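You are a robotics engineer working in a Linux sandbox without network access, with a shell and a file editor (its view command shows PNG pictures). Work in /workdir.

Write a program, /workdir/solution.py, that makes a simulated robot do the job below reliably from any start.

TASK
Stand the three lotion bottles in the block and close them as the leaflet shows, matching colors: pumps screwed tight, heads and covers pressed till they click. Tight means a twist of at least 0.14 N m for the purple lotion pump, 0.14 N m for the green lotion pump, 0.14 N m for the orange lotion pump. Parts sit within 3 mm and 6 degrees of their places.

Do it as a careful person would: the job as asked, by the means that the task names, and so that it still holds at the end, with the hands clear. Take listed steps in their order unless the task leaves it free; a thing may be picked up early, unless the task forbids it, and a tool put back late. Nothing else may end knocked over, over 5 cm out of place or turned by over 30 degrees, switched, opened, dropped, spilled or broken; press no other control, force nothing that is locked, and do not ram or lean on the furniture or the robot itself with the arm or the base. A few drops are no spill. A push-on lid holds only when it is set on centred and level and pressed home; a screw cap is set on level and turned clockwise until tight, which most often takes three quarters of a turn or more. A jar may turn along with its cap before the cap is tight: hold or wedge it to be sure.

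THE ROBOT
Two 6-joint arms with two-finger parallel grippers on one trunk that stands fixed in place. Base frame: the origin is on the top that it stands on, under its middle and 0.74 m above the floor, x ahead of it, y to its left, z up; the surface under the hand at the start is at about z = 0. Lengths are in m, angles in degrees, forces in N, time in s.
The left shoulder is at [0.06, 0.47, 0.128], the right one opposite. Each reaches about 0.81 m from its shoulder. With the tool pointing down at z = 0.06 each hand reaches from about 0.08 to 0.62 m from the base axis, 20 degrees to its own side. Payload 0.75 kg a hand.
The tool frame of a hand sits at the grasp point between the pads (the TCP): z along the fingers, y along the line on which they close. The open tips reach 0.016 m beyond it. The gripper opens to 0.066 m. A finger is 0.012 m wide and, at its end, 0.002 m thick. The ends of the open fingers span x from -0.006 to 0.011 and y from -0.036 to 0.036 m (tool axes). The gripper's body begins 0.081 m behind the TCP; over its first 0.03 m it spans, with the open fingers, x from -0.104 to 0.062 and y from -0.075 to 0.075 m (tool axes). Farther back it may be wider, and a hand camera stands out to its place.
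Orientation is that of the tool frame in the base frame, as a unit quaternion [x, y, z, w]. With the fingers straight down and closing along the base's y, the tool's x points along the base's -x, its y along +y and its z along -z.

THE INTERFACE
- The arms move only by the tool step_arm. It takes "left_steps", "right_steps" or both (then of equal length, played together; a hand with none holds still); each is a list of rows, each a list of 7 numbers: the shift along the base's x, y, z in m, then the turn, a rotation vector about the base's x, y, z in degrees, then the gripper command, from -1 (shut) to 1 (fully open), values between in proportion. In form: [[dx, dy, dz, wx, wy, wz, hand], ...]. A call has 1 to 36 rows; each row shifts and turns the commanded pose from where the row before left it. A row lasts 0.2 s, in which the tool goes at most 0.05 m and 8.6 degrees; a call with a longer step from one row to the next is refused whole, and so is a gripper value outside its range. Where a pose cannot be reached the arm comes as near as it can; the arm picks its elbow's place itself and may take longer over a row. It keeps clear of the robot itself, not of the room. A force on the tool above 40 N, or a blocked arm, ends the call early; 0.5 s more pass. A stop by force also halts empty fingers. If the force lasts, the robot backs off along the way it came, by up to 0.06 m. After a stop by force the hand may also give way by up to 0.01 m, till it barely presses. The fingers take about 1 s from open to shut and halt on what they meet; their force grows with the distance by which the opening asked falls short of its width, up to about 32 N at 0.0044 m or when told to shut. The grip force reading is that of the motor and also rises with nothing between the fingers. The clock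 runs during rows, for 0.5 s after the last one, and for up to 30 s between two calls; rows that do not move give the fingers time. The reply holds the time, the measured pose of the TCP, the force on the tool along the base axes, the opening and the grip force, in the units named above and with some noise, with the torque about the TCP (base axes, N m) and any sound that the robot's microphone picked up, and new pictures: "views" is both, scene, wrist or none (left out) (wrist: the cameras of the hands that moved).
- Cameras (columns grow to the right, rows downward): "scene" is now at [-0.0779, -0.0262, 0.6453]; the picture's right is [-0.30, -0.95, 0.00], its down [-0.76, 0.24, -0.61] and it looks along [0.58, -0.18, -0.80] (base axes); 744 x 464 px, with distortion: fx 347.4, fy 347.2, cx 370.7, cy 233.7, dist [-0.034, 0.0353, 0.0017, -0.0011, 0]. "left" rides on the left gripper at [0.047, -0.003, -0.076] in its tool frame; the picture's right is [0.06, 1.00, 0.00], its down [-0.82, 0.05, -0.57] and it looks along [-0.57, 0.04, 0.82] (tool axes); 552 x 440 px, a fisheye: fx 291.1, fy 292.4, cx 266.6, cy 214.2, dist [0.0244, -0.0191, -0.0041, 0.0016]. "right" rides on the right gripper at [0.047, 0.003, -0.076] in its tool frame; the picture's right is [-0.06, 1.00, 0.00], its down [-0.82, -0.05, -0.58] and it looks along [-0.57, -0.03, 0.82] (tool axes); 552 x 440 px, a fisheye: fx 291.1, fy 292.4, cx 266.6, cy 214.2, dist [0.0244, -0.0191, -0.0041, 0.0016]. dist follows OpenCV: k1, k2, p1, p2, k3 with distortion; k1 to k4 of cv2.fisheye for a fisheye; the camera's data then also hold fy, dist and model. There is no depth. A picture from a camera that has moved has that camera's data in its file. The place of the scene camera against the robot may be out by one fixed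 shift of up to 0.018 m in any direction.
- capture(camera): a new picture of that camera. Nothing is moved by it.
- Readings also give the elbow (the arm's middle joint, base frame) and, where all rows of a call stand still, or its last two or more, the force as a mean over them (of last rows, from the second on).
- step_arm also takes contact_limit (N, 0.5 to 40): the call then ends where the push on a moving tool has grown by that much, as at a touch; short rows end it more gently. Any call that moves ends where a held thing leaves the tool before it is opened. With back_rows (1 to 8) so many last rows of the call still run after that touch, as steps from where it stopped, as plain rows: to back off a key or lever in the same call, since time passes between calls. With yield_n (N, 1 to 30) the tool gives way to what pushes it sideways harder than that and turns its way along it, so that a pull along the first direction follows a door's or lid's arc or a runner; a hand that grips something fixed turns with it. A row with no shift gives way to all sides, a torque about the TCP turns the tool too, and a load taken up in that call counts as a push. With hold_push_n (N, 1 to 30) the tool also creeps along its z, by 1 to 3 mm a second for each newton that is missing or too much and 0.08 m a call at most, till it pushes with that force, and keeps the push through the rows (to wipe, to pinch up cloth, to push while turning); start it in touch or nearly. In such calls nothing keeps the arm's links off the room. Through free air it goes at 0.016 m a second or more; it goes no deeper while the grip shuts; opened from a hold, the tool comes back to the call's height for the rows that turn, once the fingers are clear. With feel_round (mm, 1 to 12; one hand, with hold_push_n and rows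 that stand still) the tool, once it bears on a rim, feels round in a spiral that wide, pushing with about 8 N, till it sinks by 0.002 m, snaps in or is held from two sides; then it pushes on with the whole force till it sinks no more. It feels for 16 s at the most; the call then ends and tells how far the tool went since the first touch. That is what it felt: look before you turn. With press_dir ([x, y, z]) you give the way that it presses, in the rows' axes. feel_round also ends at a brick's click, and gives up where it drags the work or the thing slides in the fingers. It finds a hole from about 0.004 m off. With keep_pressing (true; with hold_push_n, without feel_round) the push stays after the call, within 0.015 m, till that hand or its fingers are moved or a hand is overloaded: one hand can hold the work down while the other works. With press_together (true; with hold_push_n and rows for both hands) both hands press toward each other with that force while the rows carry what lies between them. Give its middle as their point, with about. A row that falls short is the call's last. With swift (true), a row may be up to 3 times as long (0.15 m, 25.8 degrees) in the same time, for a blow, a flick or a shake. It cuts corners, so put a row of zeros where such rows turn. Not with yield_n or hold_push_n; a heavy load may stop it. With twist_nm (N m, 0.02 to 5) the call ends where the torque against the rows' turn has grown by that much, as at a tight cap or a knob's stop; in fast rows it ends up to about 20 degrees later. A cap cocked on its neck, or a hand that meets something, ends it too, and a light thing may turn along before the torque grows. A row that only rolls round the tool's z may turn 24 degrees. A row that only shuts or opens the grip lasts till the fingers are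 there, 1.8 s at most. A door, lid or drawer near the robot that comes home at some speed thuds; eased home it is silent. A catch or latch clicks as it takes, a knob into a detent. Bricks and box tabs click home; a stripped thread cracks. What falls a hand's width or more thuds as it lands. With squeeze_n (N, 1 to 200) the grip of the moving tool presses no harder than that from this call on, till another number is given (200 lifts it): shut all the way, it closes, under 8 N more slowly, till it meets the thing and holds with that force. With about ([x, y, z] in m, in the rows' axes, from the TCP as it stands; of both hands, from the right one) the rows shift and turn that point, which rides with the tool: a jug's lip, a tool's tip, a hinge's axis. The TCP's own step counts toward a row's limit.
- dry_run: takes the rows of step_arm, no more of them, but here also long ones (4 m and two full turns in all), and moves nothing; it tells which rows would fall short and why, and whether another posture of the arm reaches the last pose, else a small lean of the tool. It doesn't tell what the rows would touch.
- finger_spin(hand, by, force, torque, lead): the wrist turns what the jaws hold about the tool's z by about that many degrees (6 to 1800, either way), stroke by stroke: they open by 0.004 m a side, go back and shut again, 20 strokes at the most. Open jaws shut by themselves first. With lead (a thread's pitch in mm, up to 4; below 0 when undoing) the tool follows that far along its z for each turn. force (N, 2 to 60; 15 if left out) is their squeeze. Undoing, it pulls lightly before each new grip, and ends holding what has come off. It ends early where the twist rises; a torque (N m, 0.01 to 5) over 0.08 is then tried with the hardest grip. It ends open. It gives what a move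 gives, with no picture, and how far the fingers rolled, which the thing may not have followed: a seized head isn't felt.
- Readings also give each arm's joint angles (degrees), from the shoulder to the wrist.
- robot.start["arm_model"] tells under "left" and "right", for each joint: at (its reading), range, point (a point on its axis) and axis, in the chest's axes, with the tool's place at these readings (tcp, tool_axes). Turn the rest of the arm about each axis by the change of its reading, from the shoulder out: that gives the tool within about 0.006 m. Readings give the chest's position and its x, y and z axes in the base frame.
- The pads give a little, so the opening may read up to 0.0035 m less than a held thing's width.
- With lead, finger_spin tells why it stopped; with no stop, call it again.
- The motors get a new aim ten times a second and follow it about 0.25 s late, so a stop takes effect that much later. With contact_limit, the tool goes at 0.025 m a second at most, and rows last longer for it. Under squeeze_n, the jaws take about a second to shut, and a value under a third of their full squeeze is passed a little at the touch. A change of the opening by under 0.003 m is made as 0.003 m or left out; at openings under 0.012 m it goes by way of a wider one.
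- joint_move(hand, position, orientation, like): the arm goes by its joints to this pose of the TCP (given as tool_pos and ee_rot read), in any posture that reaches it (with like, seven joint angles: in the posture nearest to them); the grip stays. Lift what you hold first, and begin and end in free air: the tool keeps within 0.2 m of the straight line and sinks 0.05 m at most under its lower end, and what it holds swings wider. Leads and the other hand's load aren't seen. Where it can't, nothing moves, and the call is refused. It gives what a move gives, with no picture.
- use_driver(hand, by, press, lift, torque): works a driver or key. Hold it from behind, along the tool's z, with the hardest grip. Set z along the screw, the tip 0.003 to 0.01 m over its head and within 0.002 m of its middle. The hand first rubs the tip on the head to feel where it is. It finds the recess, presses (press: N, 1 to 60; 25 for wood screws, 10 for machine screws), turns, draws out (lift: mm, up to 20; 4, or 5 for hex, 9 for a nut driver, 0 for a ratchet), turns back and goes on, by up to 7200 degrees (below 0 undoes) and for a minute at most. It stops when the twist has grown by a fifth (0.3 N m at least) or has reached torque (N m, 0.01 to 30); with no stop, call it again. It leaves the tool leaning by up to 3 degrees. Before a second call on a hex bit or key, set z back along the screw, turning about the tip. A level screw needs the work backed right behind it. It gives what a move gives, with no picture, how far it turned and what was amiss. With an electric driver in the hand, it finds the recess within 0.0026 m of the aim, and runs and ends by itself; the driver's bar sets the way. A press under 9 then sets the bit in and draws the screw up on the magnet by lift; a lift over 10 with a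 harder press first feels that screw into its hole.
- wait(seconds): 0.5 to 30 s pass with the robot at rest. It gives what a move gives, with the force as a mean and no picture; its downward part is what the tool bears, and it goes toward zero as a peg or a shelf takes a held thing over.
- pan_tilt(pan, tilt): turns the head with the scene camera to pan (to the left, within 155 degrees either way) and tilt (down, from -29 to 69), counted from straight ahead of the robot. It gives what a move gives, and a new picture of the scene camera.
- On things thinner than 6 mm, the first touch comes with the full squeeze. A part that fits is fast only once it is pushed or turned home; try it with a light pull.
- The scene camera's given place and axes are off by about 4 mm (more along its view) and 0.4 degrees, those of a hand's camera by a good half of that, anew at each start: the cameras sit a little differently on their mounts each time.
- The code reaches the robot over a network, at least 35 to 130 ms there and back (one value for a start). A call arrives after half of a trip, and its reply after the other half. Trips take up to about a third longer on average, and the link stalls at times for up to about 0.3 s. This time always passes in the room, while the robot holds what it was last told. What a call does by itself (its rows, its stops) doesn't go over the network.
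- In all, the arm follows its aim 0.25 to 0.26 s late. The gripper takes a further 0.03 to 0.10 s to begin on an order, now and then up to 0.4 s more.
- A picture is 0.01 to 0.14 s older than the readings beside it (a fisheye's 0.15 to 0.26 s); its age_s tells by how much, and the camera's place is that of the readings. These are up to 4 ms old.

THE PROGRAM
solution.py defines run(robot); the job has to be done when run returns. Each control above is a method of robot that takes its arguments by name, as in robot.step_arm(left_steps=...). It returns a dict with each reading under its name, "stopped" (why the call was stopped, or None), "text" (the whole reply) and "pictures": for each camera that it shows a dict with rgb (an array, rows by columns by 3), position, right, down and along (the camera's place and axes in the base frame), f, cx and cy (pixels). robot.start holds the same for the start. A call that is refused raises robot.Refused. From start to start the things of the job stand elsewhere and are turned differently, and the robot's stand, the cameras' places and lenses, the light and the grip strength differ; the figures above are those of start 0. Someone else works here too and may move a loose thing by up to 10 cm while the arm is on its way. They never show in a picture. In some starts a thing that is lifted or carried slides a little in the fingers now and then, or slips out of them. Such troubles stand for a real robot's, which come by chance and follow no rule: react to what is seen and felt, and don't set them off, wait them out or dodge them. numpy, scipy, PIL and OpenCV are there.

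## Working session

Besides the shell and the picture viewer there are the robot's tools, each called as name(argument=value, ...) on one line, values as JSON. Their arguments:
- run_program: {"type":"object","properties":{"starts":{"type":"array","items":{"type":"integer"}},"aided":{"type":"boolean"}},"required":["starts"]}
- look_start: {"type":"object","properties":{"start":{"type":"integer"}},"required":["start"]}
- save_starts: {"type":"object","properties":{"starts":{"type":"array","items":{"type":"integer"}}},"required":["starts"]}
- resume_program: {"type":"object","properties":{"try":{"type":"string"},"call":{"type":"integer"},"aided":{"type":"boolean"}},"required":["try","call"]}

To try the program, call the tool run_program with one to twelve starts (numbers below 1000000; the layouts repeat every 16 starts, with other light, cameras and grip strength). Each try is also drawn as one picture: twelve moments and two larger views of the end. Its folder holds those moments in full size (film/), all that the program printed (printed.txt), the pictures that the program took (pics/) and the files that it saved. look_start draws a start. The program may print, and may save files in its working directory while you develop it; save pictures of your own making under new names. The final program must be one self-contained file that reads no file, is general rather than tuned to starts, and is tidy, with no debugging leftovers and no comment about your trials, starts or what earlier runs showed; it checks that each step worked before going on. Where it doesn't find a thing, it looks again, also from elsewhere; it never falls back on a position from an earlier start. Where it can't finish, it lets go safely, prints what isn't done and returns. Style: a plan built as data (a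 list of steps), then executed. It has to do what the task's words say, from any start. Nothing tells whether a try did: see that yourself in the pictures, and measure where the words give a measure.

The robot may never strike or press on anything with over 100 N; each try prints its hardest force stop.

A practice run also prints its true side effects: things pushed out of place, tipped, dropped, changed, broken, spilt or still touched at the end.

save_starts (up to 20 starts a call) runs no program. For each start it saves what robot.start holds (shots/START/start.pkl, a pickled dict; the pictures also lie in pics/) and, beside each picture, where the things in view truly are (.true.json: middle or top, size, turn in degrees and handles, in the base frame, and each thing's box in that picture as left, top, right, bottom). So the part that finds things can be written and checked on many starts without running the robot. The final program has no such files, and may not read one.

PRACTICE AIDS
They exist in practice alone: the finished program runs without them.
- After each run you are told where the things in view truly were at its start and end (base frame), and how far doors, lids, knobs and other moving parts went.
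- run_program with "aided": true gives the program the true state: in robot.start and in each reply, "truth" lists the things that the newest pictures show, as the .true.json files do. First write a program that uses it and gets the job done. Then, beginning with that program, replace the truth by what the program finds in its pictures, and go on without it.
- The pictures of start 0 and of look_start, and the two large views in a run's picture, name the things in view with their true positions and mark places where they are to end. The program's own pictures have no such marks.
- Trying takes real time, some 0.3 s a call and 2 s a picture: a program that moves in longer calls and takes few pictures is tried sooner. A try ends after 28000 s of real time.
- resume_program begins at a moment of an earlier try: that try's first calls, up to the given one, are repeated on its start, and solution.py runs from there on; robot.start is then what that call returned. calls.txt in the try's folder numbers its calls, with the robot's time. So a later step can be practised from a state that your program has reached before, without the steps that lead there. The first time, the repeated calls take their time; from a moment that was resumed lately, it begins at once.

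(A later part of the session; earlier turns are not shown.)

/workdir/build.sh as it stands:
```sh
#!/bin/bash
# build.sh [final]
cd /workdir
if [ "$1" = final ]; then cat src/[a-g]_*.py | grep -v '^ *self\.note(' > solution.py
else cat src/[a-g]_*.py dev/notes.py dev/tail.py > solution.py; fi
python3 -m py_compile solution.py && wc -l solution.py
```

```bash
cd /workdir && cat src/f_plan.py
```

```text
# ---------------------------------------------------------------- clearance and paths

JOINT_LOW = np.array([-170, -25, 26, -165, 15, -168]) * DEG
JOINT_HIGH = np.array([170, 67, 160, 165, 120, 168]) * DEG
STAND = [cylinder(0.06, 0, 0.7)] + [cylinder(radius, 0, top).placed(pose(SHOULDER[hand] * [1, 1, 0]))
                                    for hand in HANDS for radius, top in ((0.125, 0.025), (0.08, 0.17))]
GUARD = 0.022  # how far the robot itself keeps a hand from mast and shoulders
WALLS = [box((0.3, side * 0.7, 0.5), (1, 0.1, 0.5)) for side in (-1, 1)] + [box((0.82, 0, 0.5), (0.1, 1, 0.5))]
BODY_BALLS = np.array([[x, y, -0.085, 0.018] for x in (-0.01, 0.01) for y in np.linspace(-0.064, 0.064, 6)]
                      + [[0.051, 0, -0.080, 0.017], [0.035, 0, -0.092, 0.016], [-0.055, 0, -0.115, 0.028]]
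                      + [[x, y, z, 0.016] for x, z in ((-0.075, -0.103), (-0.098, -0.098), (-0.105, -0.120),
                                                       (-0.08, -0.128)) for y in (-0.013, 0.013)]
                      + [[0, 0, z, 0.042] for z in (-0.125, -0.16, -0.2)])


@functools.cache
def hand_balls(opening):
    """Balls (x, y, z, radius) in tool axes that outline the hand, with some room to spare."""
    sections, balls = np.array(FINGER_SECTIONS)[::-1], []
    for side, z in itertools.product((-1, 1), np.r_[0.016, 0.012, 0.007, np.arange(0, -0.07, -0.008)]):
        x0, x1, y0, y1 = (np.interp(z, sections[:, 0], column) for column in sections[:, 1:].T)
        spare = np.interp(z, [-0.04, 0.012], [0.002, 0.0003])
        balls += [[x, side * (opening / 2 + y), z, spare] for x in np.linspace(x0, x1, 3) for y in (y0, y1)]
    return np.vstack([balls, BODY_BALLS])


def ball_gaps(T, balls, solids, enough=0.03):
    """For each pose in the stack T: the least gap between the balls, carried by it, and the solids."""
    gaps = np.full(len(T), enough)
    if len(T) == 0:
        return gaps
    groups = np.pad(balls, ((0, -len(balls) % 12), (0, 0)), "edge").reshape(-1, 12, 4)
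    middles, turns = groups[..., :3].mean(1), T[:, :3, :3].transpose(0, 2, 1)
    radii = (norm(groups[..., :3] - middles[:, None]) + groups[..., 3]).max(1) + enough
    middles = middles @ turns + T[:, None, :3, 3]
    low, high = middles.min(0) - radii[:, None], middles.max(0) + radii[:, None]
    for solid in solids:
        extent = np.abs(solid.T[:3, :3]) @ solid.half
        near = np.nonzero(((low < solid.T[:3, 3] + extent) & (high > solid.T[:3, 3] - extent)).all(1))[0]
        if len(near):
            i, k = np.nonzero(solid.distance(middles[:, near]) < radii[near])
            points = groups[near[k], :, :3] @ turns[i] + T[i, None, :3, 3]
            np.minimum.at(gaps, i, (solid.distance(points) - groups[near[k], :, 3]).min(1))
    return gaps


def elbow_of(hand, q):
    heading, slope = SIDE[hand] * q[..., 0], q[..., 1] + CRANK
    way = np.stack([np.cos(heading) * np.sin(slope), np.sin(heading) * np.sin(slope), np.cos(slope)], -1)
    return SHOULDER[hand] + UPPER_ARM * way


def posture_ok(hand, T, q, solids):
    """Which postures keep within the joints' range, with the forearm clear of hand and solids."""
    ok = ((q > JOINT_LOW) & (q < JOINT_HIGH)).all(1)
    elbow, wrist = elbow_of(hand, q[ok]), carry_each(T[ok], -HAND_LENGTH * Z)
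    forearm = elbow[:, None] + np.linspace(0, 0.9, 8)[:, None] * (wrist - elbow)[:, None]
    clear = norm(forearm - carry_each(T[ok], np.array([-0.09, 0, -0.117]))[:, None]).min(1) > 0.07
    for solid in solids:
        if solid.T[2, 3] + solid.half.max() > 0.16 and solid is not TABLE:
            clear &= solid.distance(forearm).min(1) > 0.04
    ok[ok] = clear
    return ok


def arm_solids(hand, T):
    """Solids that hold an arm whose tool is at T."""
    joints = [SHOULDER[hand], np.nan_to_num(elbow_of(hand, inverse(hand, T))), carry(T, -HAND_LENGTH * Z)]
    limbs = [cylinder(0.05, -0.03, norm(b - a) + 0.03).placed(pose(a, turn_onto(Z, unit(b - a))))
             for a, b in zip(joints, joints[1:])]
    body, fingers = box((-0.025, 0, -0.11), (0.095, 0.08, 0.045)), box((0, 0, -0.025), (0.03, 0.065, 0.042))
    return [*limbs, body.placed(T), fingers.placed(T)]


def glide(hand, a, b):
    """Joint angles from a to b, spaced to be played as rows, slower near both ends."""
    sweep = max(np.abs(b - a).max(), np.abs(b - a)[[1, 2, 4]].sum() / 2)
    step = twist_between(forward(hand, a), forward(hand, b))
    n = int(max(norm(step[3:]) / 0.03, norm(step[:3]) / (7 * DEG), sweep / (7 * DEG))) + 2
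    share = np.arange(1, n + 1) / n
    return a + (share - 0.08 * np.sin(2 * np.pi * share))[:, None] * (b - a)


def waypoints(hand, q, chance):
    """Postures by which the hand may get away from q: higher, drawn back, aside, or nearer to a raised rest."""
    T, rest = forward(hand, q), np.r_[np.clip(q[0], 20 * DEG, 75 * DEG), 0, 75 * DEG, 0, 75 * DEG, q[5]]
    lifted = [shifted(T, up * Z) @ pose(-back * Z) for up in (0, 0.025, 0.05, 0.09, 0.15) for back in (0, 0.03, 0.07)]
    lifted += [shifted(T, rot(Z * way) @ shift) for way in ANGLES[::6] for shift in ([0.03, 0, 0.01], [0.06, 0, 0.06])]
    share = chance.uniform(0, 1, (60, 1))
    blends = q + share * (rest - q + chance.normal(0, DEG, (60, 6)) * [20, 10, 15, 15, 15, 25])
    found = np.vstack([q, inverse(hand, np.array(lifted[1:])), blends])
    return found[np.isfinite(found).all(1)]


def free_path(arm, goal, balls, solids, chance, margin):
    """A short joint path to the goal, over two waypoints, that keeps the balls clear of the solids."""
    tools = np.array([arm.calibration.tool(arm.hand, q) for q in (arm.q, goal)])
    end_gaps = ball_gaps(tools, balls, solids)
    first, last = waypoints(arm.hand, arm.q, chance), waypoints(arm.hand, goal, chance)
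    nodes = np.vstack([first, last])

    @functools.cache
    def leg(i, j):
        """The path between two nodes, or None if it is not clear."""
        if i == j:
            return nodes[:0]
        path = glide(arm.hand, nodes[i], nodes[j])
        postures = np.vstack([path, (path + np.vstack([nodes[i], path[:-1]])) / 2])
        T = np.array([arm.calibration.tool(arm.hand, q) for q in postures])
        away = norm(T[:, None, :3, 3] - tools[:, :3, 3])
        needed = np.minimum((end_gaps - 0.003 + 8 * margin * away).min(1), margin)
        ok = (posture_ok(arm.hand, T, postures, solids) | (away[:, 0] < 0.03)).all()
        return path if ok and (ball_gaps(T, balls, solids) >= needed).all() else None

    n = len(first)
    lengths = norm((nodes[:, None] - nodes) * [1, 1, 0.8, 0.4, 0.4, 0.2]) + 0.05 * (1 - np.eye(len(nodes)))
    totals = lengths[0, :n, None] + lengths[:n, n:] + lengths[n:, n]
    for _ in range(300):
        i, j = np.unravel_index(totals.argmin(), totals.shape)
        if leg(0, i) is None:
            totals[i] = np.inf
        elif leg(n + j, n) is None:
            totals[:, j] = np.inf
        elif leg(i, n + j) is None:
            totals[i] += 0.06
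            totals[:, j] += 0.06
            totals[i, j] = np.inf
        else:
            return np.vstack([leg(0, i), leg(i, n + j), leg(n + j, n)])
    return None


# ---------------------------------------------------------------- grasps, and routes by way of regrasps

PAD, TIP_REACH = np.array([0.0027, 0, 0.01]), 0.016  # in tool axes: the middle between the pads, the tips' end
ANGLES = np.arange(-180, 180, 7.5) * DEG
STATIONS = ((0.22, 0.0), (0.24, 0.09), (0.24, -0.09), (0.24, 0.2), (0.18, -0.2))


@dataclass
class Site:
    """A pose in which a part rests, and the shifts, each from there, by which it is lifted out."""
    T: np.ndarray
    way_out: np.ndarray
    lean: float = 61 * DEG
    seat: bool = False


@dataclass
class Grasp:
    hand: str
    tool: np.ndarray
    width: float
    opening: float
    cost: float


def grasp_pose(grip, turn, lean, middle=PAD[0]):
    """The tool in a part's axes."""
    return pose(grip[0] * Z, downward(turn, lean)) @ pose((-middle, 0, grip[1] - TIP_REACH))


@functools.cache
def holds_of(kind):
    """The ways in which a part can sit in the fingers: the tool in the part's axes, and the width."""
    shape, tools, widths = SHAPES[kind], [], []
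    for grip in shape.grips:
        turns = ANGLES[::48 if shape.round else 12]
        poses = np.array([grasp_pose(grip, turn, lean) for turn in turns for lean in ANGLES])
        tools += list(poses[ball_gaps(poses, hand_balls(grip[2] + 0.002), shape.solids) > 0])
        widths += [grip[2]] * (len(tools) - len(widths))
    return np.array(tools), np.array(widths)


def withdrawn(shape, tool, share=1.0):
    """The tool drawn back along its fingers until it is clear of the part."""
    height, depth, _ = shape.grips[0]
    return tool @ pose(-share * max(shape.top - height + depth + 0.006, 0.038) * Z)


def about_axis(shape):
    """The turns about its axis that leave a part as it is."""
    return np.array([pose(turn=rot(Z * turn)) for turn in (ANGLES if shape.round else [0])])


def discomfort(q):
    """A cost for postures near the joints' limits or the end of the arm's reach."""
    limits = ramp(np.minimum(q - JOINT_LOW, JOINT_HIGH - q), 14 * DEG, 0)
    stretch = ramp(q[:, 2], 62 * DEG, 30 * DEG)
    return 0.3 * (limits ** 2).sum(1) + 0.25 * stretch ** 2 + 0.04 * q[:, 3] ** 2 + 0.01 * q[:, 5] ** 2


class Planner:
    """Plans the hands' poses for one part among the other solids; `chance` varies its choices."""

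    def __init__(self, calibration, part, obstacles, parked, chance=None):
        self.calibration, self.part, self.shape = calibration, part, part.shape
        self.obstacles, self.parked, self.chance = obstacles, parked, chance
        self.board = calibration.solids(["board"])[0]
        self.solids = [TABLE, self.board, *obstacles]
        self.holds, self.widths = holds_of(part.kind)
        self.main = self.widths == self.widths[0]

    def gaps(self, stages, opening):
        """The hand's clearance along each column of poses; that of its tips counts threefold."""
        balls, tools = hand_balls(round(opening, 4)), stages.reshape(-1, 4, 4)
        tips, rest = balls[balls[:, 2] >= 0], balls[balls[:, 2] < 0]
        gaps = np.minimum(3 * ball_gaps(tools, tips, self.solids, 0.003), ball_gaps(tools, rest, self.solids, 0.009))
        return gaps.reshape(stages.shape[:2]).min(0)

    def reach(self, hand, stages):
        """The discomfort of running through each column of tool poses; infinite where the arm cannot."""
        ok, cost, last = np.ones(stages.shape[1], bool), np.zeros(stages.shape[1]), None
        for tools in stages:
            q = self.calibration.joints(hand, tools)
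            ok[ok] = posture_ok(hand, tools[ok], q[ok], self.obstacles + self.parked[hand])
            ok &= last is None or np.abs(q - last).max(1) < 50 * DEG
            cost, last = np.fmax(cost, discomfort(q)), q
        return np.where(ok, cost, np.inf)

    def rate(self, site, tools, width):
        """Per hand and tool pose: the cost of taking or leaving the part at a site, and the opening to use."""
        lean, roll = np.arccos(np.clip(-tools[:, 2, 2], -1, 1)), np.abs(tools[:, 2, 1])
        index = np.nonzero((lean < site.lean) & (roll < (0.51 if site.seat else 0.73)))[0]
        stages = np.array([withdrawn(self.shape, tools), tools, *(tools + pose(s) - np.eye(4) for s in site.way_out)])
        costs = np.full((2, len(tools)), np.inf)
        costs[:, index] = [(3 if site.seat else 1) * self.reach(hand, stages[:, index]) for hand in HANDS]
        index = index[np.isfinite(costs[:, index]).any(0)]
        carried = self.gaps(stages[1:, index], width)
        crowding, openings = np.full(len(tools), np.inf), np.zeros(len(tools))
        for play, extra in ((0.018, 0), (0.012, 0.05), (0.007, 0.3)):
            undecided = (crowding[index] > extra + 0.05) & (carried > -0.002)
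            index, carried = index[undecided], carried[undecided]
            back, at = stages[:2, index]
            gap = np.minimum(carried, self.gaps(np.array([at, 0.4 * back + 0.6 * at, back]), width + play))
            cost = np.where(gap > -0.002, extra + 1.2 * (1 - gap / 0.009) ** 2, np.inf)
            openings[index[cost < crowding[index]]] = width + play
            crowding[index] = np.minimum(crowding[index], cost)
        costs += crowding + 2 * roll ** 2 + (0.6 if site.seat else 0.25) * (lean / site.lean) ** 2
        for hand, T in self.part.blocked:
            alike = ramp(tools[:, :3, 2] @ T[:3, 2], np.cos(35 * DEG), 1) * (norm(tools[:, :3, 3] - T[:3, 3]) < 0.1)
            costs[HANDS.index(hand)] += 1.2 * alike
        return costs + (0 if self.chance is None else self.chance.uniform(0, 0.8, costs.shape)), openings

    def choose(self, site, tools, width, hands=HANDS):
        """The best of the tool poses at a site."""
        costs, openings = self.rate(site, tools, width)
        costs[[hand not in hands for hand in HANDS]] = np.inf
        h, i = np.unravel_index(costs.argmin(), costs.shape)
        return Grasp(HANDS[h], tools[i], width, openings[i], costs[h, i])

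    def release(self, hold, site):
        """The best way to leave the held part at a site."""
        return self.choose(site, site.T @ about_axis(self.shape) @ inv(hold.grip), hold.width, [hold.arm.hand])

    def starts(self):
        """The part's present pose, with each way out that is free."""
        T = self.part.T
        if self.shape.round and abs(T[2, 2]) < 0.95:
            T = T @ pose(turn=rot(Z * np.arctan2(T[2, 1], T[2, 0])))
        allowed = min(ball_gaps(T[None], self.shape.balls, self.obstacles)[0], 0.001) - 0.0015

        def free(*corners):
            poses = [shifted(T, s) for a, b in zip((0 * Z, *corners), corners) for s in np.linspace(a, b, 12)]
            return ball_gaps(np.array(poses), self.shape.balls, self.obstacles).min() > allowed

        if self.part.upright or free(0.09 * Z):
            return [Site(T, np.array([max(0.035, self.part.upright * (0.003 - self.shape.bottom)) * Z]))]
        sites = []
        for turn, lift in itertools.product(ANGLES[::6], (0.008, 0.022, 0.036)):
            slides = [rot(Z * turn) @ [slide, 0, lift] for slide in (0.012, 0.024, 0.036, 0.05, 0.07, 0.09, 0.11)]
            slides = [s for s in slides if free(lift * Z, s, s + (0.088 - lift) * Z)][:2 if lift < 0.01 else 1]
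            sites += [Site(T, np.array([lift * Z, s, s + (0.078 - lift) * Z])) for s in slides]
        return sites

    def stations(self):
        """Free, level spots where the part may be set down, in each useful posture."""
        grid = np.array(list(itertools.product(np.arange(0.1, 0.3, 0.01), np.arange(-0.28, 0.281, 0.01), [0])))
        room = np.min([solid.distance(grid + 0.026 * Z) for solid in self.obstacles], 0)
        on_board = np.all([self.board.distance(grid + 0.03 * way) < 0 for way in (X, -X, Y, -Y)], 0)
        level = on_board | (self.board.distance(grid) > 0.04)
        R = self.part.T[:3, :3]
        side = np.abs(R[2, :2]).argmax()
        lying = rot(Y * np.pi / 2) if self.shape.round else turn_onto(R[:, side] * np.sign(R[2, side]), Z) @ R
        postures = [] if self.part.kind == "pump" else [(np.eye(3), self.shape.half[2])]
        if self.part.kind == "pump" or not self.part.upright:
            postures.append((lying, self.shape.half[0]))
        sites = []
        for anchor, (R, height) in itertools.product(STATIONS, postures):
            i = np.where(level, np.minimum(room, 0.07) - 0.25 * norm(grid[:, :2] - anchor), -1).argmax()
            place = grid[i] + (height + BOARD_TOP * on_board[i] + 0.0004) * Z
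            turns = ANGLES[::48 if self.shape.round and R[2, 2] > 0.5 else 4]
            poses = np.array([pose(place, rot(Z * turn) @ R) for turn in turns])
            roomy = ball_gaps(poses, self.shape.balls, self.obstacles) > 0.012
            sites += [Site(T, np.array([0.035 * Z])) for T in poses[roomy]]
        return sites

    def options(self, site, wanted):
        """Per hand and wanted hold: the cost of the best grasp at a site, and that grasp."""
        costs, grasps = np.full((2, len(self.holds)), np.inf), {}
        for width in set(self.widths[wanted]):
            index = np.nonzero(wanted & (self.widths == width))[0]
            tools = site.T @ about_axis(self.shape)[::2 if abs(site.T[2, 2]) > 0.95 else 1] @ self.holds[index, None]
            rated, openings = self.rate(site, tools.reshape(-1, 4, 4), width)
            rated, openings = rated.reshape(2, *tools.shape[:2]), openings.reshape(tools.shape[:2])
            costs[:, index] = rated.min(2) + 0.3 * ~self.main[index]
            for h, i in np.argwhere(np.isfinite(costs[:, index])):
                j = rated[h, i].argmin()
                grasp = Grasp(HANDS[h], tools[i, j], width, openings[i, j], rated[h, i, j])
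                grasps[h * len(self.holds) + index[i]] = grasp
        return costs.ravel(), grasps

    def pickups(self):
        return [(site, self.options(site, self.main | (site.T[2, 2] < 0.7))) for site in self.starts()]

    @property
    def difficulty(self):
        """The cost of the easiest grasp of the part where it is."""
        return min([costs.min() for _, (costs, _) in self.pickups] + [9])

    def route(self, seat, direct):
        """The first leg of the cheapest route to the seat: the site to leave, the grasp, the site to go to."""
        if self.difficulty >= 9:
            raise Trouble(f"no hand can take the {self.part}")
        sites, options = map(list, zip((seat, self.options(seat, self.main)), *self.pickups))
        starts = slice(1, len(sites))
        usable = np.isfinite([costs for costs, _ in options[starts]]).reshape(-1, len(self.holds)).any(0)
        if not direct or min((costs + options[0][0]).min() for costs, _ in options[starts]) > 1.1:
            sites += self.stations()
            options += [self.options(site, self.main | usable) for site in sites[starts.stop:]]
        costs = np.array([costs for costs, _ in options])
        legs = np.array([1 + (row + costs).min(1) for row in costs])
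        legs[:, starts] = np.inf
        legs[starts, 0] += 0 if direct else np.inf
        remaining = np.r_[0, np.full(len(sites) - 1, np.inf)]
        for _ in range(3):
            remaining = np.minimum(remaining, (legs + remaining).min(1))
        totals = legs[starts] + remaining
        if not np.isfinite(totals).any():
            raise Trouble(f"there is no way to bring the {self.part} to its place")
        a, b = np.unravel_index(totals.argmin(), totals.shape)
        return sites[1 + a], options[1 + a][1][(costs[1 + a] + costs[b]).argmin()], sites[b]

    def stroke(self, middle):
        """The hand, and the longest run of tool poses, for turning the part clockwise about this middle."""
        site, best = Site(pose(middle), np.array([0 * Z])), (-np.inf, None, None)
        for lean in np.array([0, 5, -5, 10, -10, 18]) * DEG:
            tools = site.T @ about_axis(self.shape)[::-1] @ grasp_pose((0, 0.0025), 0, lean, 0)
            clear = self.gaps(tools[None], self.widths[0] + 0.016) > 0.006
            for hand, cost in zip(HANDS, np.where(clear, self.rate(site, tools, self.widths[0])[0], np.inf)):
                q = self.calibration.joints(hand, tools)
                for first, count in itertools.product(np.nonzero(np.isfinite(cost))[0], (9, 13, 19, 25, 33)):
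                    run = (first + np.arange(count)) % len(tools)
                    worth = count / 33 - cost[run].max() - 3 * abs(lean) - 0.7 * (lean != 0)
                    if worth > best[0] and np.abs(np.diff(q[run], axis=0)).max() < 20 * DEG:
                        best = worth, hand, tools[run]
        if best[1] is None:
            raise Trouble(f"no hand can turn the {self.part}")
        return best[1:]

    def viewpoint(self, side):
        """The hand and tool pose, well above the table, whose camera shows the part best from the given direction."""
        turns = [downward(yaw, lean * DEG) for yaw in ANGLES[::2] for lean in (-15, 0, 15, 30, 42)]
        tools = np.array([pose(self.part.middle - R @ (distance * SIGHT + CAMERA), R)
                          for R in turns for distance in (0.16, 0.19, 0.22, 0.25)])
        tools = tools[tools[:, 2, 3] > 0.07]
        eyes = carry_each(tools, CAMERA)
        clear = ball_gaps(tools, hand_balls(FULL_OPENING), self.solids + self.part.solids) > 0.02
        for solid in self.obstacles:
            clear &= ~solid.hides(self.part.middle, eyes)
        worth = unit(eyes - self.part.middle) @ side - 2 * norm(eyes - self.part.middle)
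        worth = np.where(clear, worth - 0.3 * np.array([self.reach(hand, tools[None]) for hand in HANDS]), -np.inf)
        if not np.isfinite(worth).any():
            raise Trouble(f"no camera can look at the {self.part}")
        h, i = np.unravel_index(worth.argmax(), worth.shape)
        return HANDS[h], tools[i]
```

```bash
cd /workdir && ./build.sh && cat dev/allfake.sh && cd dev && timeout 560 bash allfake.sh "0 8" "2 11" 2>&1 | tail -40
```

```text
2221 solution.py
export OMP_NUM_THREADS=1 OPENBLAS_NUM_THREADS=1
(timeout 550 python3 fake.py $1 > ../tmp/o1 2>&1 & timeout 550 python3 fake.py $2 > ../tmp/o2 2>&1; wait); cat ../tmp/o1 ../tmp/o2 | sed -z 's/All three bottles are closed.\n/ok/g'
0 ok   cpu 23 t 784 calls 327 legs 14 [] max cost 0.62
8 ok   cpu 40 t 919 calls 383 legs 18 [' set_aside green pump'] max cost 2.16
2 ok   cpu 24 t 813 calls 343 legs 15 [' set_aside green pump'] max cost 0.41
11 ok   cpu 18 t 833 calls 358 legs 14 [' set_aside green pump'] max cost 0.61
```

```bash
cd /workdir && ./build.sh final && python3 dev/lint.py; cp solution.py tmp/final_034.py; cp -r src tmp/src_034; awk 'length>120' solution.py | head; grep -n "note\|open(\|truth\|pickle" solution.py
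```

```text
2121 solution.py
unused local search_fixture score
unused local label_sign part
blank runs 0
```

```bash
cd /workdir && cat src/a_math.py src/b_camera.py
```

```text
"""Stands three lotion bottles in their block and closes them with pump, head and cover."""
import contextlib
import functools
import itertools
from dataclasses import dataclass

import cv2
import numpy as np
from scipy import ndimage
from scipy.spatial.transform import Rotation

# ---------------------------------------------------------------- poses (4 x 4 matrices; m, rad)

DEG = np.pi / 180
X, Y, Z = np.eye(3)


def rot(vector):
    return cv2.Rodrigues(np.asarray(vector, float))[0]


def rotvec(matrix):
    return Rotation.from_matrix(matrix).as_rotvec()


def pose(place=(0, 0, 0), turn=None):
    T = np.eye(4)
    T[:3, 3] = place
    if turn is not None:
        T[:3, :3] = turn
    return T


def inv(T):
    return pose(-T[:3, 3] @ T[:3, :3], T[:3, :3].T)


def carry(T, points):
    return np.asarray(points, float) @ T[:3, :3].T + T[:3, 3]


def carry_each(T, point):
    return T[..., :3, :3] @ point + T[..., :3, 3]


def shifted(T, by):
    return pose(T[:3, 3] + by, T[:3, :3])


def nudged(T, twist):
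    """T turned about its own origin by twist[:3] and shifted by twist[3:], in outer axes."""
    return pose(T[:3, 3] + twist[3:], rot(twist[:3]) @ T[:3, :3])


def twist_between(A, B):
    return np.r_[rotvec(B[:3, :3] @ A[:3, :3].T), B[:3, 3] - A[:3, 3]]


def norm(v):
    return np.sqrt(np.einsum("...i,...i", v, v))


def unit(v):
    return v / (norm(v)[..., None] + 1e-12)


def turn_onto(a, b):
    """The shortest rotation that takes direction a to direction b."""
    axis = np.cross(a, b)
    if norm(axis) < 1e-9:
        axis = np.cross(a, X if abs(a[0]) < 0.9 else Y) * 1e-9
    return rot(unit(axis * 1e6) * np.arctan2(norm(axis), a @ b))


def downward(yaw, lean=0.0):
    """Tool axes with the fingers down, leaning by `lean` toward the heading `yaw`."""
    return rot(Z * yaw) @ rot(Y * (np.pi - lean))


# ---------------------------------------------------------------- arm kinematics

HANDS = ("left", "right")
SIDE = {"left": -1.0, "right": 1.0}
SHOULDER = {h: np.array([0.06, -0.47 * s, 0.1279]) for h, s in SIDE.items()}
UPPER_ARM, FOREARM, HAND_LENGTH = np.hypot(0.3, 0.06), 0.3, 0.1997
CRANK = np.arctan2(0.06, 0.3)


def chain(hand, q):
    """Shoulder, elbow and wrist, the six joint axes and the tool pose at joint angles q."""
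    s = SIDE[hand]
    waist = rot(Z * s * q[0])
    forearm = waist @ rot(Y * (q[1] + q[2]))
    rolled = forearm @ rot(Z * s * q[3])
    tool = rolled @ rot(Y * q[4]) @ rot(Z * s * q[5])
    elbow = SHOULDER[hand] + UPPER_ARM * waist @ [np.sin(q[1] + CRANK), 0, np.cos(q[1] + CRANK)]
    wrist = elbow + FOREARM * forearm[:, 2]
    points = np.array([SHOULDER[hand], SHOULDER[hand], elbow, wrist, wrist, wrist])
    axes = np.array([s * Z, waist[:, 1], waist[:, 1], s * forearm[:, 2], rolled[:, 1], s * tool[:, 2]])
    return points, axes, pose(wrist + HAND_LENGTH * tool[:, 2], tool)


def forward(hand, q):
    return chain(hand, q)[2]


def jacobian(hand, q):
    """Rows: the tool's turn, then its shift, for each joint (columns)."""
    points, axes, T = chain(hand, q)
    return np.c_[axes, np.cross(axes, T[:3, 3] - points)].T


def inverse(hand, T, flipped=False):
    """Joint angles for one tool pose or a stack of them; NaN where out of reach."""
    s = SIDE[hand]
    R = T[..., :3, :3]
    w = T[..., :3, 3] - HAND_LENGTH * R[..., 2] - SHOULDER[hand]
    d = np.where(norm(w) < UPPER_ARM + FOREARM - 1e-4, np.maximum(norm(w), 0.01), np.nan)
    heading = np.arctan2(w[..., 1], w[..., 0])
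    slope = np.arctan2(norm(w[..., :2]), w[..., 2])
    upper = slope - np.arccos((UPPER_ARM ** 2 + d * d - FOREARM ** 2) / (2 * UPPER_ARM * d)) - CRANK
    fore = slope + np.arccos((FOREARM ** 2 + d * d - UPPER_ARM ** 2) / (2 * FOREARM * d))
    ch, sh, cf, sf = np.cos(heading), np.sin(heading), np.cos(fore), np.sin(fore)
    back = np.stack([ch * cf, sh * cf, -sf, -sh, ch, 0 * ch, ch * sf, sh * sf, cf], -1)
    M = back.reshape(R.shape) @ R
    k = -1.0 if flipped else 1.0
    return np.stack([s * heading, upper, fore - upper,
                     s * np.arctan2(k * M[..., 1, 2], k * M[..., 0, 2]),
                     k * np.arccos(np.clip(M[..., 2, 2], -1, 1)),
                     s * np.arctan2(k * M[..., 2, 1], -k * M[..., 2, 0])], -1)


def inverse_near(hand, T, like):
    both = [inverse(hand, T, flipped) for flipped in (False, True)]
    return min(both, key=lambda q: np.abs(q - like).sum())


# ---------------------------------------------------------------- solids

@dataclass
class Solid:
    """A box, or a cylinder along its z, given by its pose and half sizes."""
    T: np.ndarray
    half: np.ndarray
    round: bool = False
    colour: str = None

    def placed(self, T, colour=None):
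        return Solid(T @ self.T, self.half, self.round, colour)

    def distance(self, points):
        p = np.abs((points - self.T[:3, 3]) @ self.T[:3, :3])
        if self.round:
            d = [norm(p[..., :2]) - self.half[0], p[..., 2] - self.half[2]]
        else:
            d = [p[..., i] - self.half[i] for i in range(3)]
        return np.sqrt(sum(np.maximum(x, 0) ** 2 for x in d)) + np.minimum(functools.reduce(np.maximum, d), 0)

    def hides(self, eye, points):
        """Which sight lines from the eye to the points pass through the solid."""
        a = (eye - self.T[:3, 3]) @ self.T[:3, :3]
        d = (points - eye) @ self.T[:3, :3] + 1e-12
        half = self.half - 0.0004
        near, far = (-half * np.sign(d) - a) / d, (half * np.sign(d) - a) / d
        if self.round:
            square = (d[:, :2] ** 2).sum(1)
            middle = -d[:, :2] @ a[:2] / square
            reach = middle ** 2 - (a[:2] @ a[:2] - half[0] ** 2) / square
            reach = np.sign(reach) * np.sqrt(np.abs(reach))
            near[:, :2], far[:, :2] = (middle - reach)[:, None], (middle + reach)[:, None]
        near, far = near.max(1), far.min(1)
        return (near < far) & (far > 0) & (near < 1)


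def box(middle, half):
    return Solid(pose(middle), np.array(half, float))


def cylinder(radius, low, high):
    return Solid(pose((0, 0, (low + high) / 2)), np.array([radius, radius, (high - low) / 2]), True)


def in_the_way(solids, eye, middle, radius):
    """The solids that may hide something within the radius of a point."""
    line = np.linspace(middle, eye, int(norm(eye - middle) / 0.01) + 2)
    return [s for s in solids if s.distance(line).min() < radius + 0.005]


# ---------------------------------------------------------------- pictures

COLOURS = ("purple", "green", "orange")
HUES = {"purple": (274, 26, (0.10, 0.22, 0.30, 0.38)), "green": (120, 38, (0.09, 0.16, 0.22, 0.30)),
        "orange": (27, 8, (0.12, 0.25, 0.48, 0.60))}
FINGER_SECTIONS = ((0.016, -0.002, 0.008, 0.0, 0.003), (0.0, -0.006, 0.011, 0.001, 0.010),
                   (-0.025, -0.016, 0.018, 0.003, 0.021), (-0.040, -0.022, 0.022, 0.004, 0.026),
                   (-0.048, -0.026, 0.029, 0.005, 0.028), (-0.058, -0.027, 0.026, 0.005, 0.029),
                   (-0.075, -0.026, 0.022, 0.005, 0.040))


def sample(image, uv):
    """Bilinear lookup at an array of pixel positions."""
    flat = uv.reshape(-1, 2).astype(np.float32)
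    padded = np.vstack([flat, np.zeros((256 - len(flat) % 256, 2), np.float32)]).reshape(-1, 256, 2)
    values = cv2.remap(image, padded, None, cv2.INTER_LINEAR, borderMode=cv2.BORDER_REPLICATE)
    return values.reshape((-1,) + image.shape[2:])[:len(flat)].reshape(uv.shape[:-1] + image.shape[2:])


def ramp(value, low, high):
    return np.clip((value - low) / (high - low), 0, 1)


class View:
    """A picture with its lens and the camera's pose T."""

    def __init__(self, camera, picture, q=None):
        self.camera, self.q = camera, q
        self.fisheye, self.dist = picture["model"] == "fisheye", picture["dist"]
        self.focal = np.array([picture["f"], picture["fy"]])
        self.centre = np.array([picture["cx"], picture["cy"]])
        u, _, vt = np.linalg.svd(np.array([picture["right"], picture["down"], picture["along"]], float).T)
        self.T = self.read = pose(picture["position"], u @ vt)
        self.image = cv2.GaussianBlur(picture["rgb"].astype(np.float32), (0, 0), 0.7)
        self.usable = np.zeros(self.image.shape[:2], bool)
        self.usable[4:-4, 4:-4] = True
        if self.fisheye:
            rows, columns = np.indices(self.usable.shape)
            self.usable &= np.hypot(columns - self.centre[0], rows - self.centre[1]) < 1.04 * self.focal[0]
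        self.framed, self.screens = self.usable.copy(), []

    @property
    def eye(self):
        return self.T[:3, 3]

    def lens(self, p):
        """Pixels of points given in the camera's axes."""
        d = self.dist
        if self.fisheye:
            r = np.hypot(p[..., 0], p[..., 1]) + 1e-12
            angle = np.arctan2(r, p[..., 2])
            a2 = np.minimum(angle * angle, 2.0)
            xy = p[..., :2] * (angle * (1 + a2 * (d[0] + a2 * (d[1] + a2 * (d[2] + a2 * d[3])))) / r)[..., None]
        else:
            xy = np.clip(p[..., :2] / np.maximum(p[..., 2:], 1e-6), -3, 3)
            r2 = (xy * xy).sum(-1, keepdims=True)
            skew = np.array([d[3], d[2]])
            xy = xy * (1 + r2 * (d[0] + r2 * (d[1] + r2 * d[4])) + 2 * (xy @ skew)[..., None]) + r2 * skew
        return xy * self.focal + self.centre

    def project(self, points):
        return self.lens((points - self.eye) @ self.T[:3, :3])

    def pixels_per_metre(self, point):
        return self.focal[0] / norm(point - self.eye)

    def at(self, image, uv):
        rows, columns = image.shape[:2]
        return image[np.clip(uv[..., 1] + 0.5, 0, rows - 1).astype(int),
                     np.clip(uv[..., 0] + 0.5, 0, columns - 1).astype(int)]

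    def sees(self, points, solids=()):
        seen = self.at(self.usable, self.project(points))
        for solid in (*self.screens, *solids):
            seen[seen] = ~solid.hides(self.eye, points[seen])
        return seen

    def gradient(self, points, normals):
        """How far each point's image moves along its image normal per metre of shift."""
        moved = self.project(points[:, None] + 1e-5 * np.eye(3)) - self.project(points)[:, None]
        return (moved * normals[:, None]).sum(2) / 1e-5

    def mask_fingers(self, tool, width):
        mask = np.zeros(self.usable.shape, np.uint8)
        for side in (-1, 1):
            rings = np.array([[[x, side * (width / 2 + y), z] for x in np.linspace(x0, x1, 5) for y in (y0, y1)]
                              for z, x0, x1, y0, y1 in FINGER_SECTIONS])
            uv = self.project(carry(tool, rings)).astype(np.int32)
            for pair in zip(uv, uv[1:]):
                cv2.fillConvexPoly(mask, cv2.convexHull(np.vstack(pair)), 1)
        gap = cv2.distanceTransform(1 - mask, cv2.DIST_L2, 3)
        black = (self.image.max(2) < 60) & (np.ptp(self.image, 2) < 14) & (gap < 22)
        dark = cv2.dilate(black.astype(np.uint8), np.ones((5, 5)))
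        self.usable = self.framed & (gap > 5) & (dark == 0)

    def find_colours(self, white):
        """Per pixel and colour: how surely it belongs to a thing of that colour, 0 to 255."""
        self.white = white.astype(np.float32)
        hue, saturation, value = cv2.split(cv2.cvtColor(self.image / self.white, cv2.COLOR_RGB2HSV))
        saturation = saturation * value / (value + 3)
        self.tint = {}
        for colour, (middle, span, levels) in HUES.items():
            fit = ramp(np.abs(hue - middle), span + 12, span) * np.interp(saturation, levels, (0, 0.3, 0.3, 1))
            self.tint[colour] = (255 * fit).astype(np.uint8)

    def tint_at(self, colour, uv):
        return sample(self.tint[colour], uv) / 255.0


def edge_offsets(view, uv, normals, reach, weigh):
    """The strongest edge on each search line: its offset in pixels and its strength."""
    steps = np.arange(-reach - 1, reach + 1.01, 0.5)
    line = uv[:, None] + steps[:, None] * normals[:, None]
    along = 1.2 * normals[:, None, ::-1] * [1, -1]
    profile = (sample(view.image, line - along) + sample(view.image, line) + sample(view.image, line + along)) / 3
    change, steps, line = profile[:, 2:] - profile[:, :-2], steps[1:-1], line[:, 1:-1]
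    size = norm(change) / np.sqrt(3)
    score = np.zeros_like(size)
    score[:, 1:-1] = (size[:, 1:-1] >= size[:, :-2]) & (size[:, 1:-1] > size[:, 2:])
    score *= weigh(line, change, size) * np.exp(-0.5 * (steps / (0.8 * reach)) ** 2)
    rows, best = np.arange(len(uv)), np.clip(score.argmax(1), 1, len(steps) - 2)
    a, b, c = (size[rows, best + k] for k in (-1, 0, 1))
    offsets = steps[best] + 0.5 * np.clip(0.5 * (a - c) / (a - 2 * b + c - 1e-9), -0.5, 0.5)
    return offsets, score[rows, best] * np.exp(0.5 * (steps[best] / (0.8 * reach)) ** 2)
```

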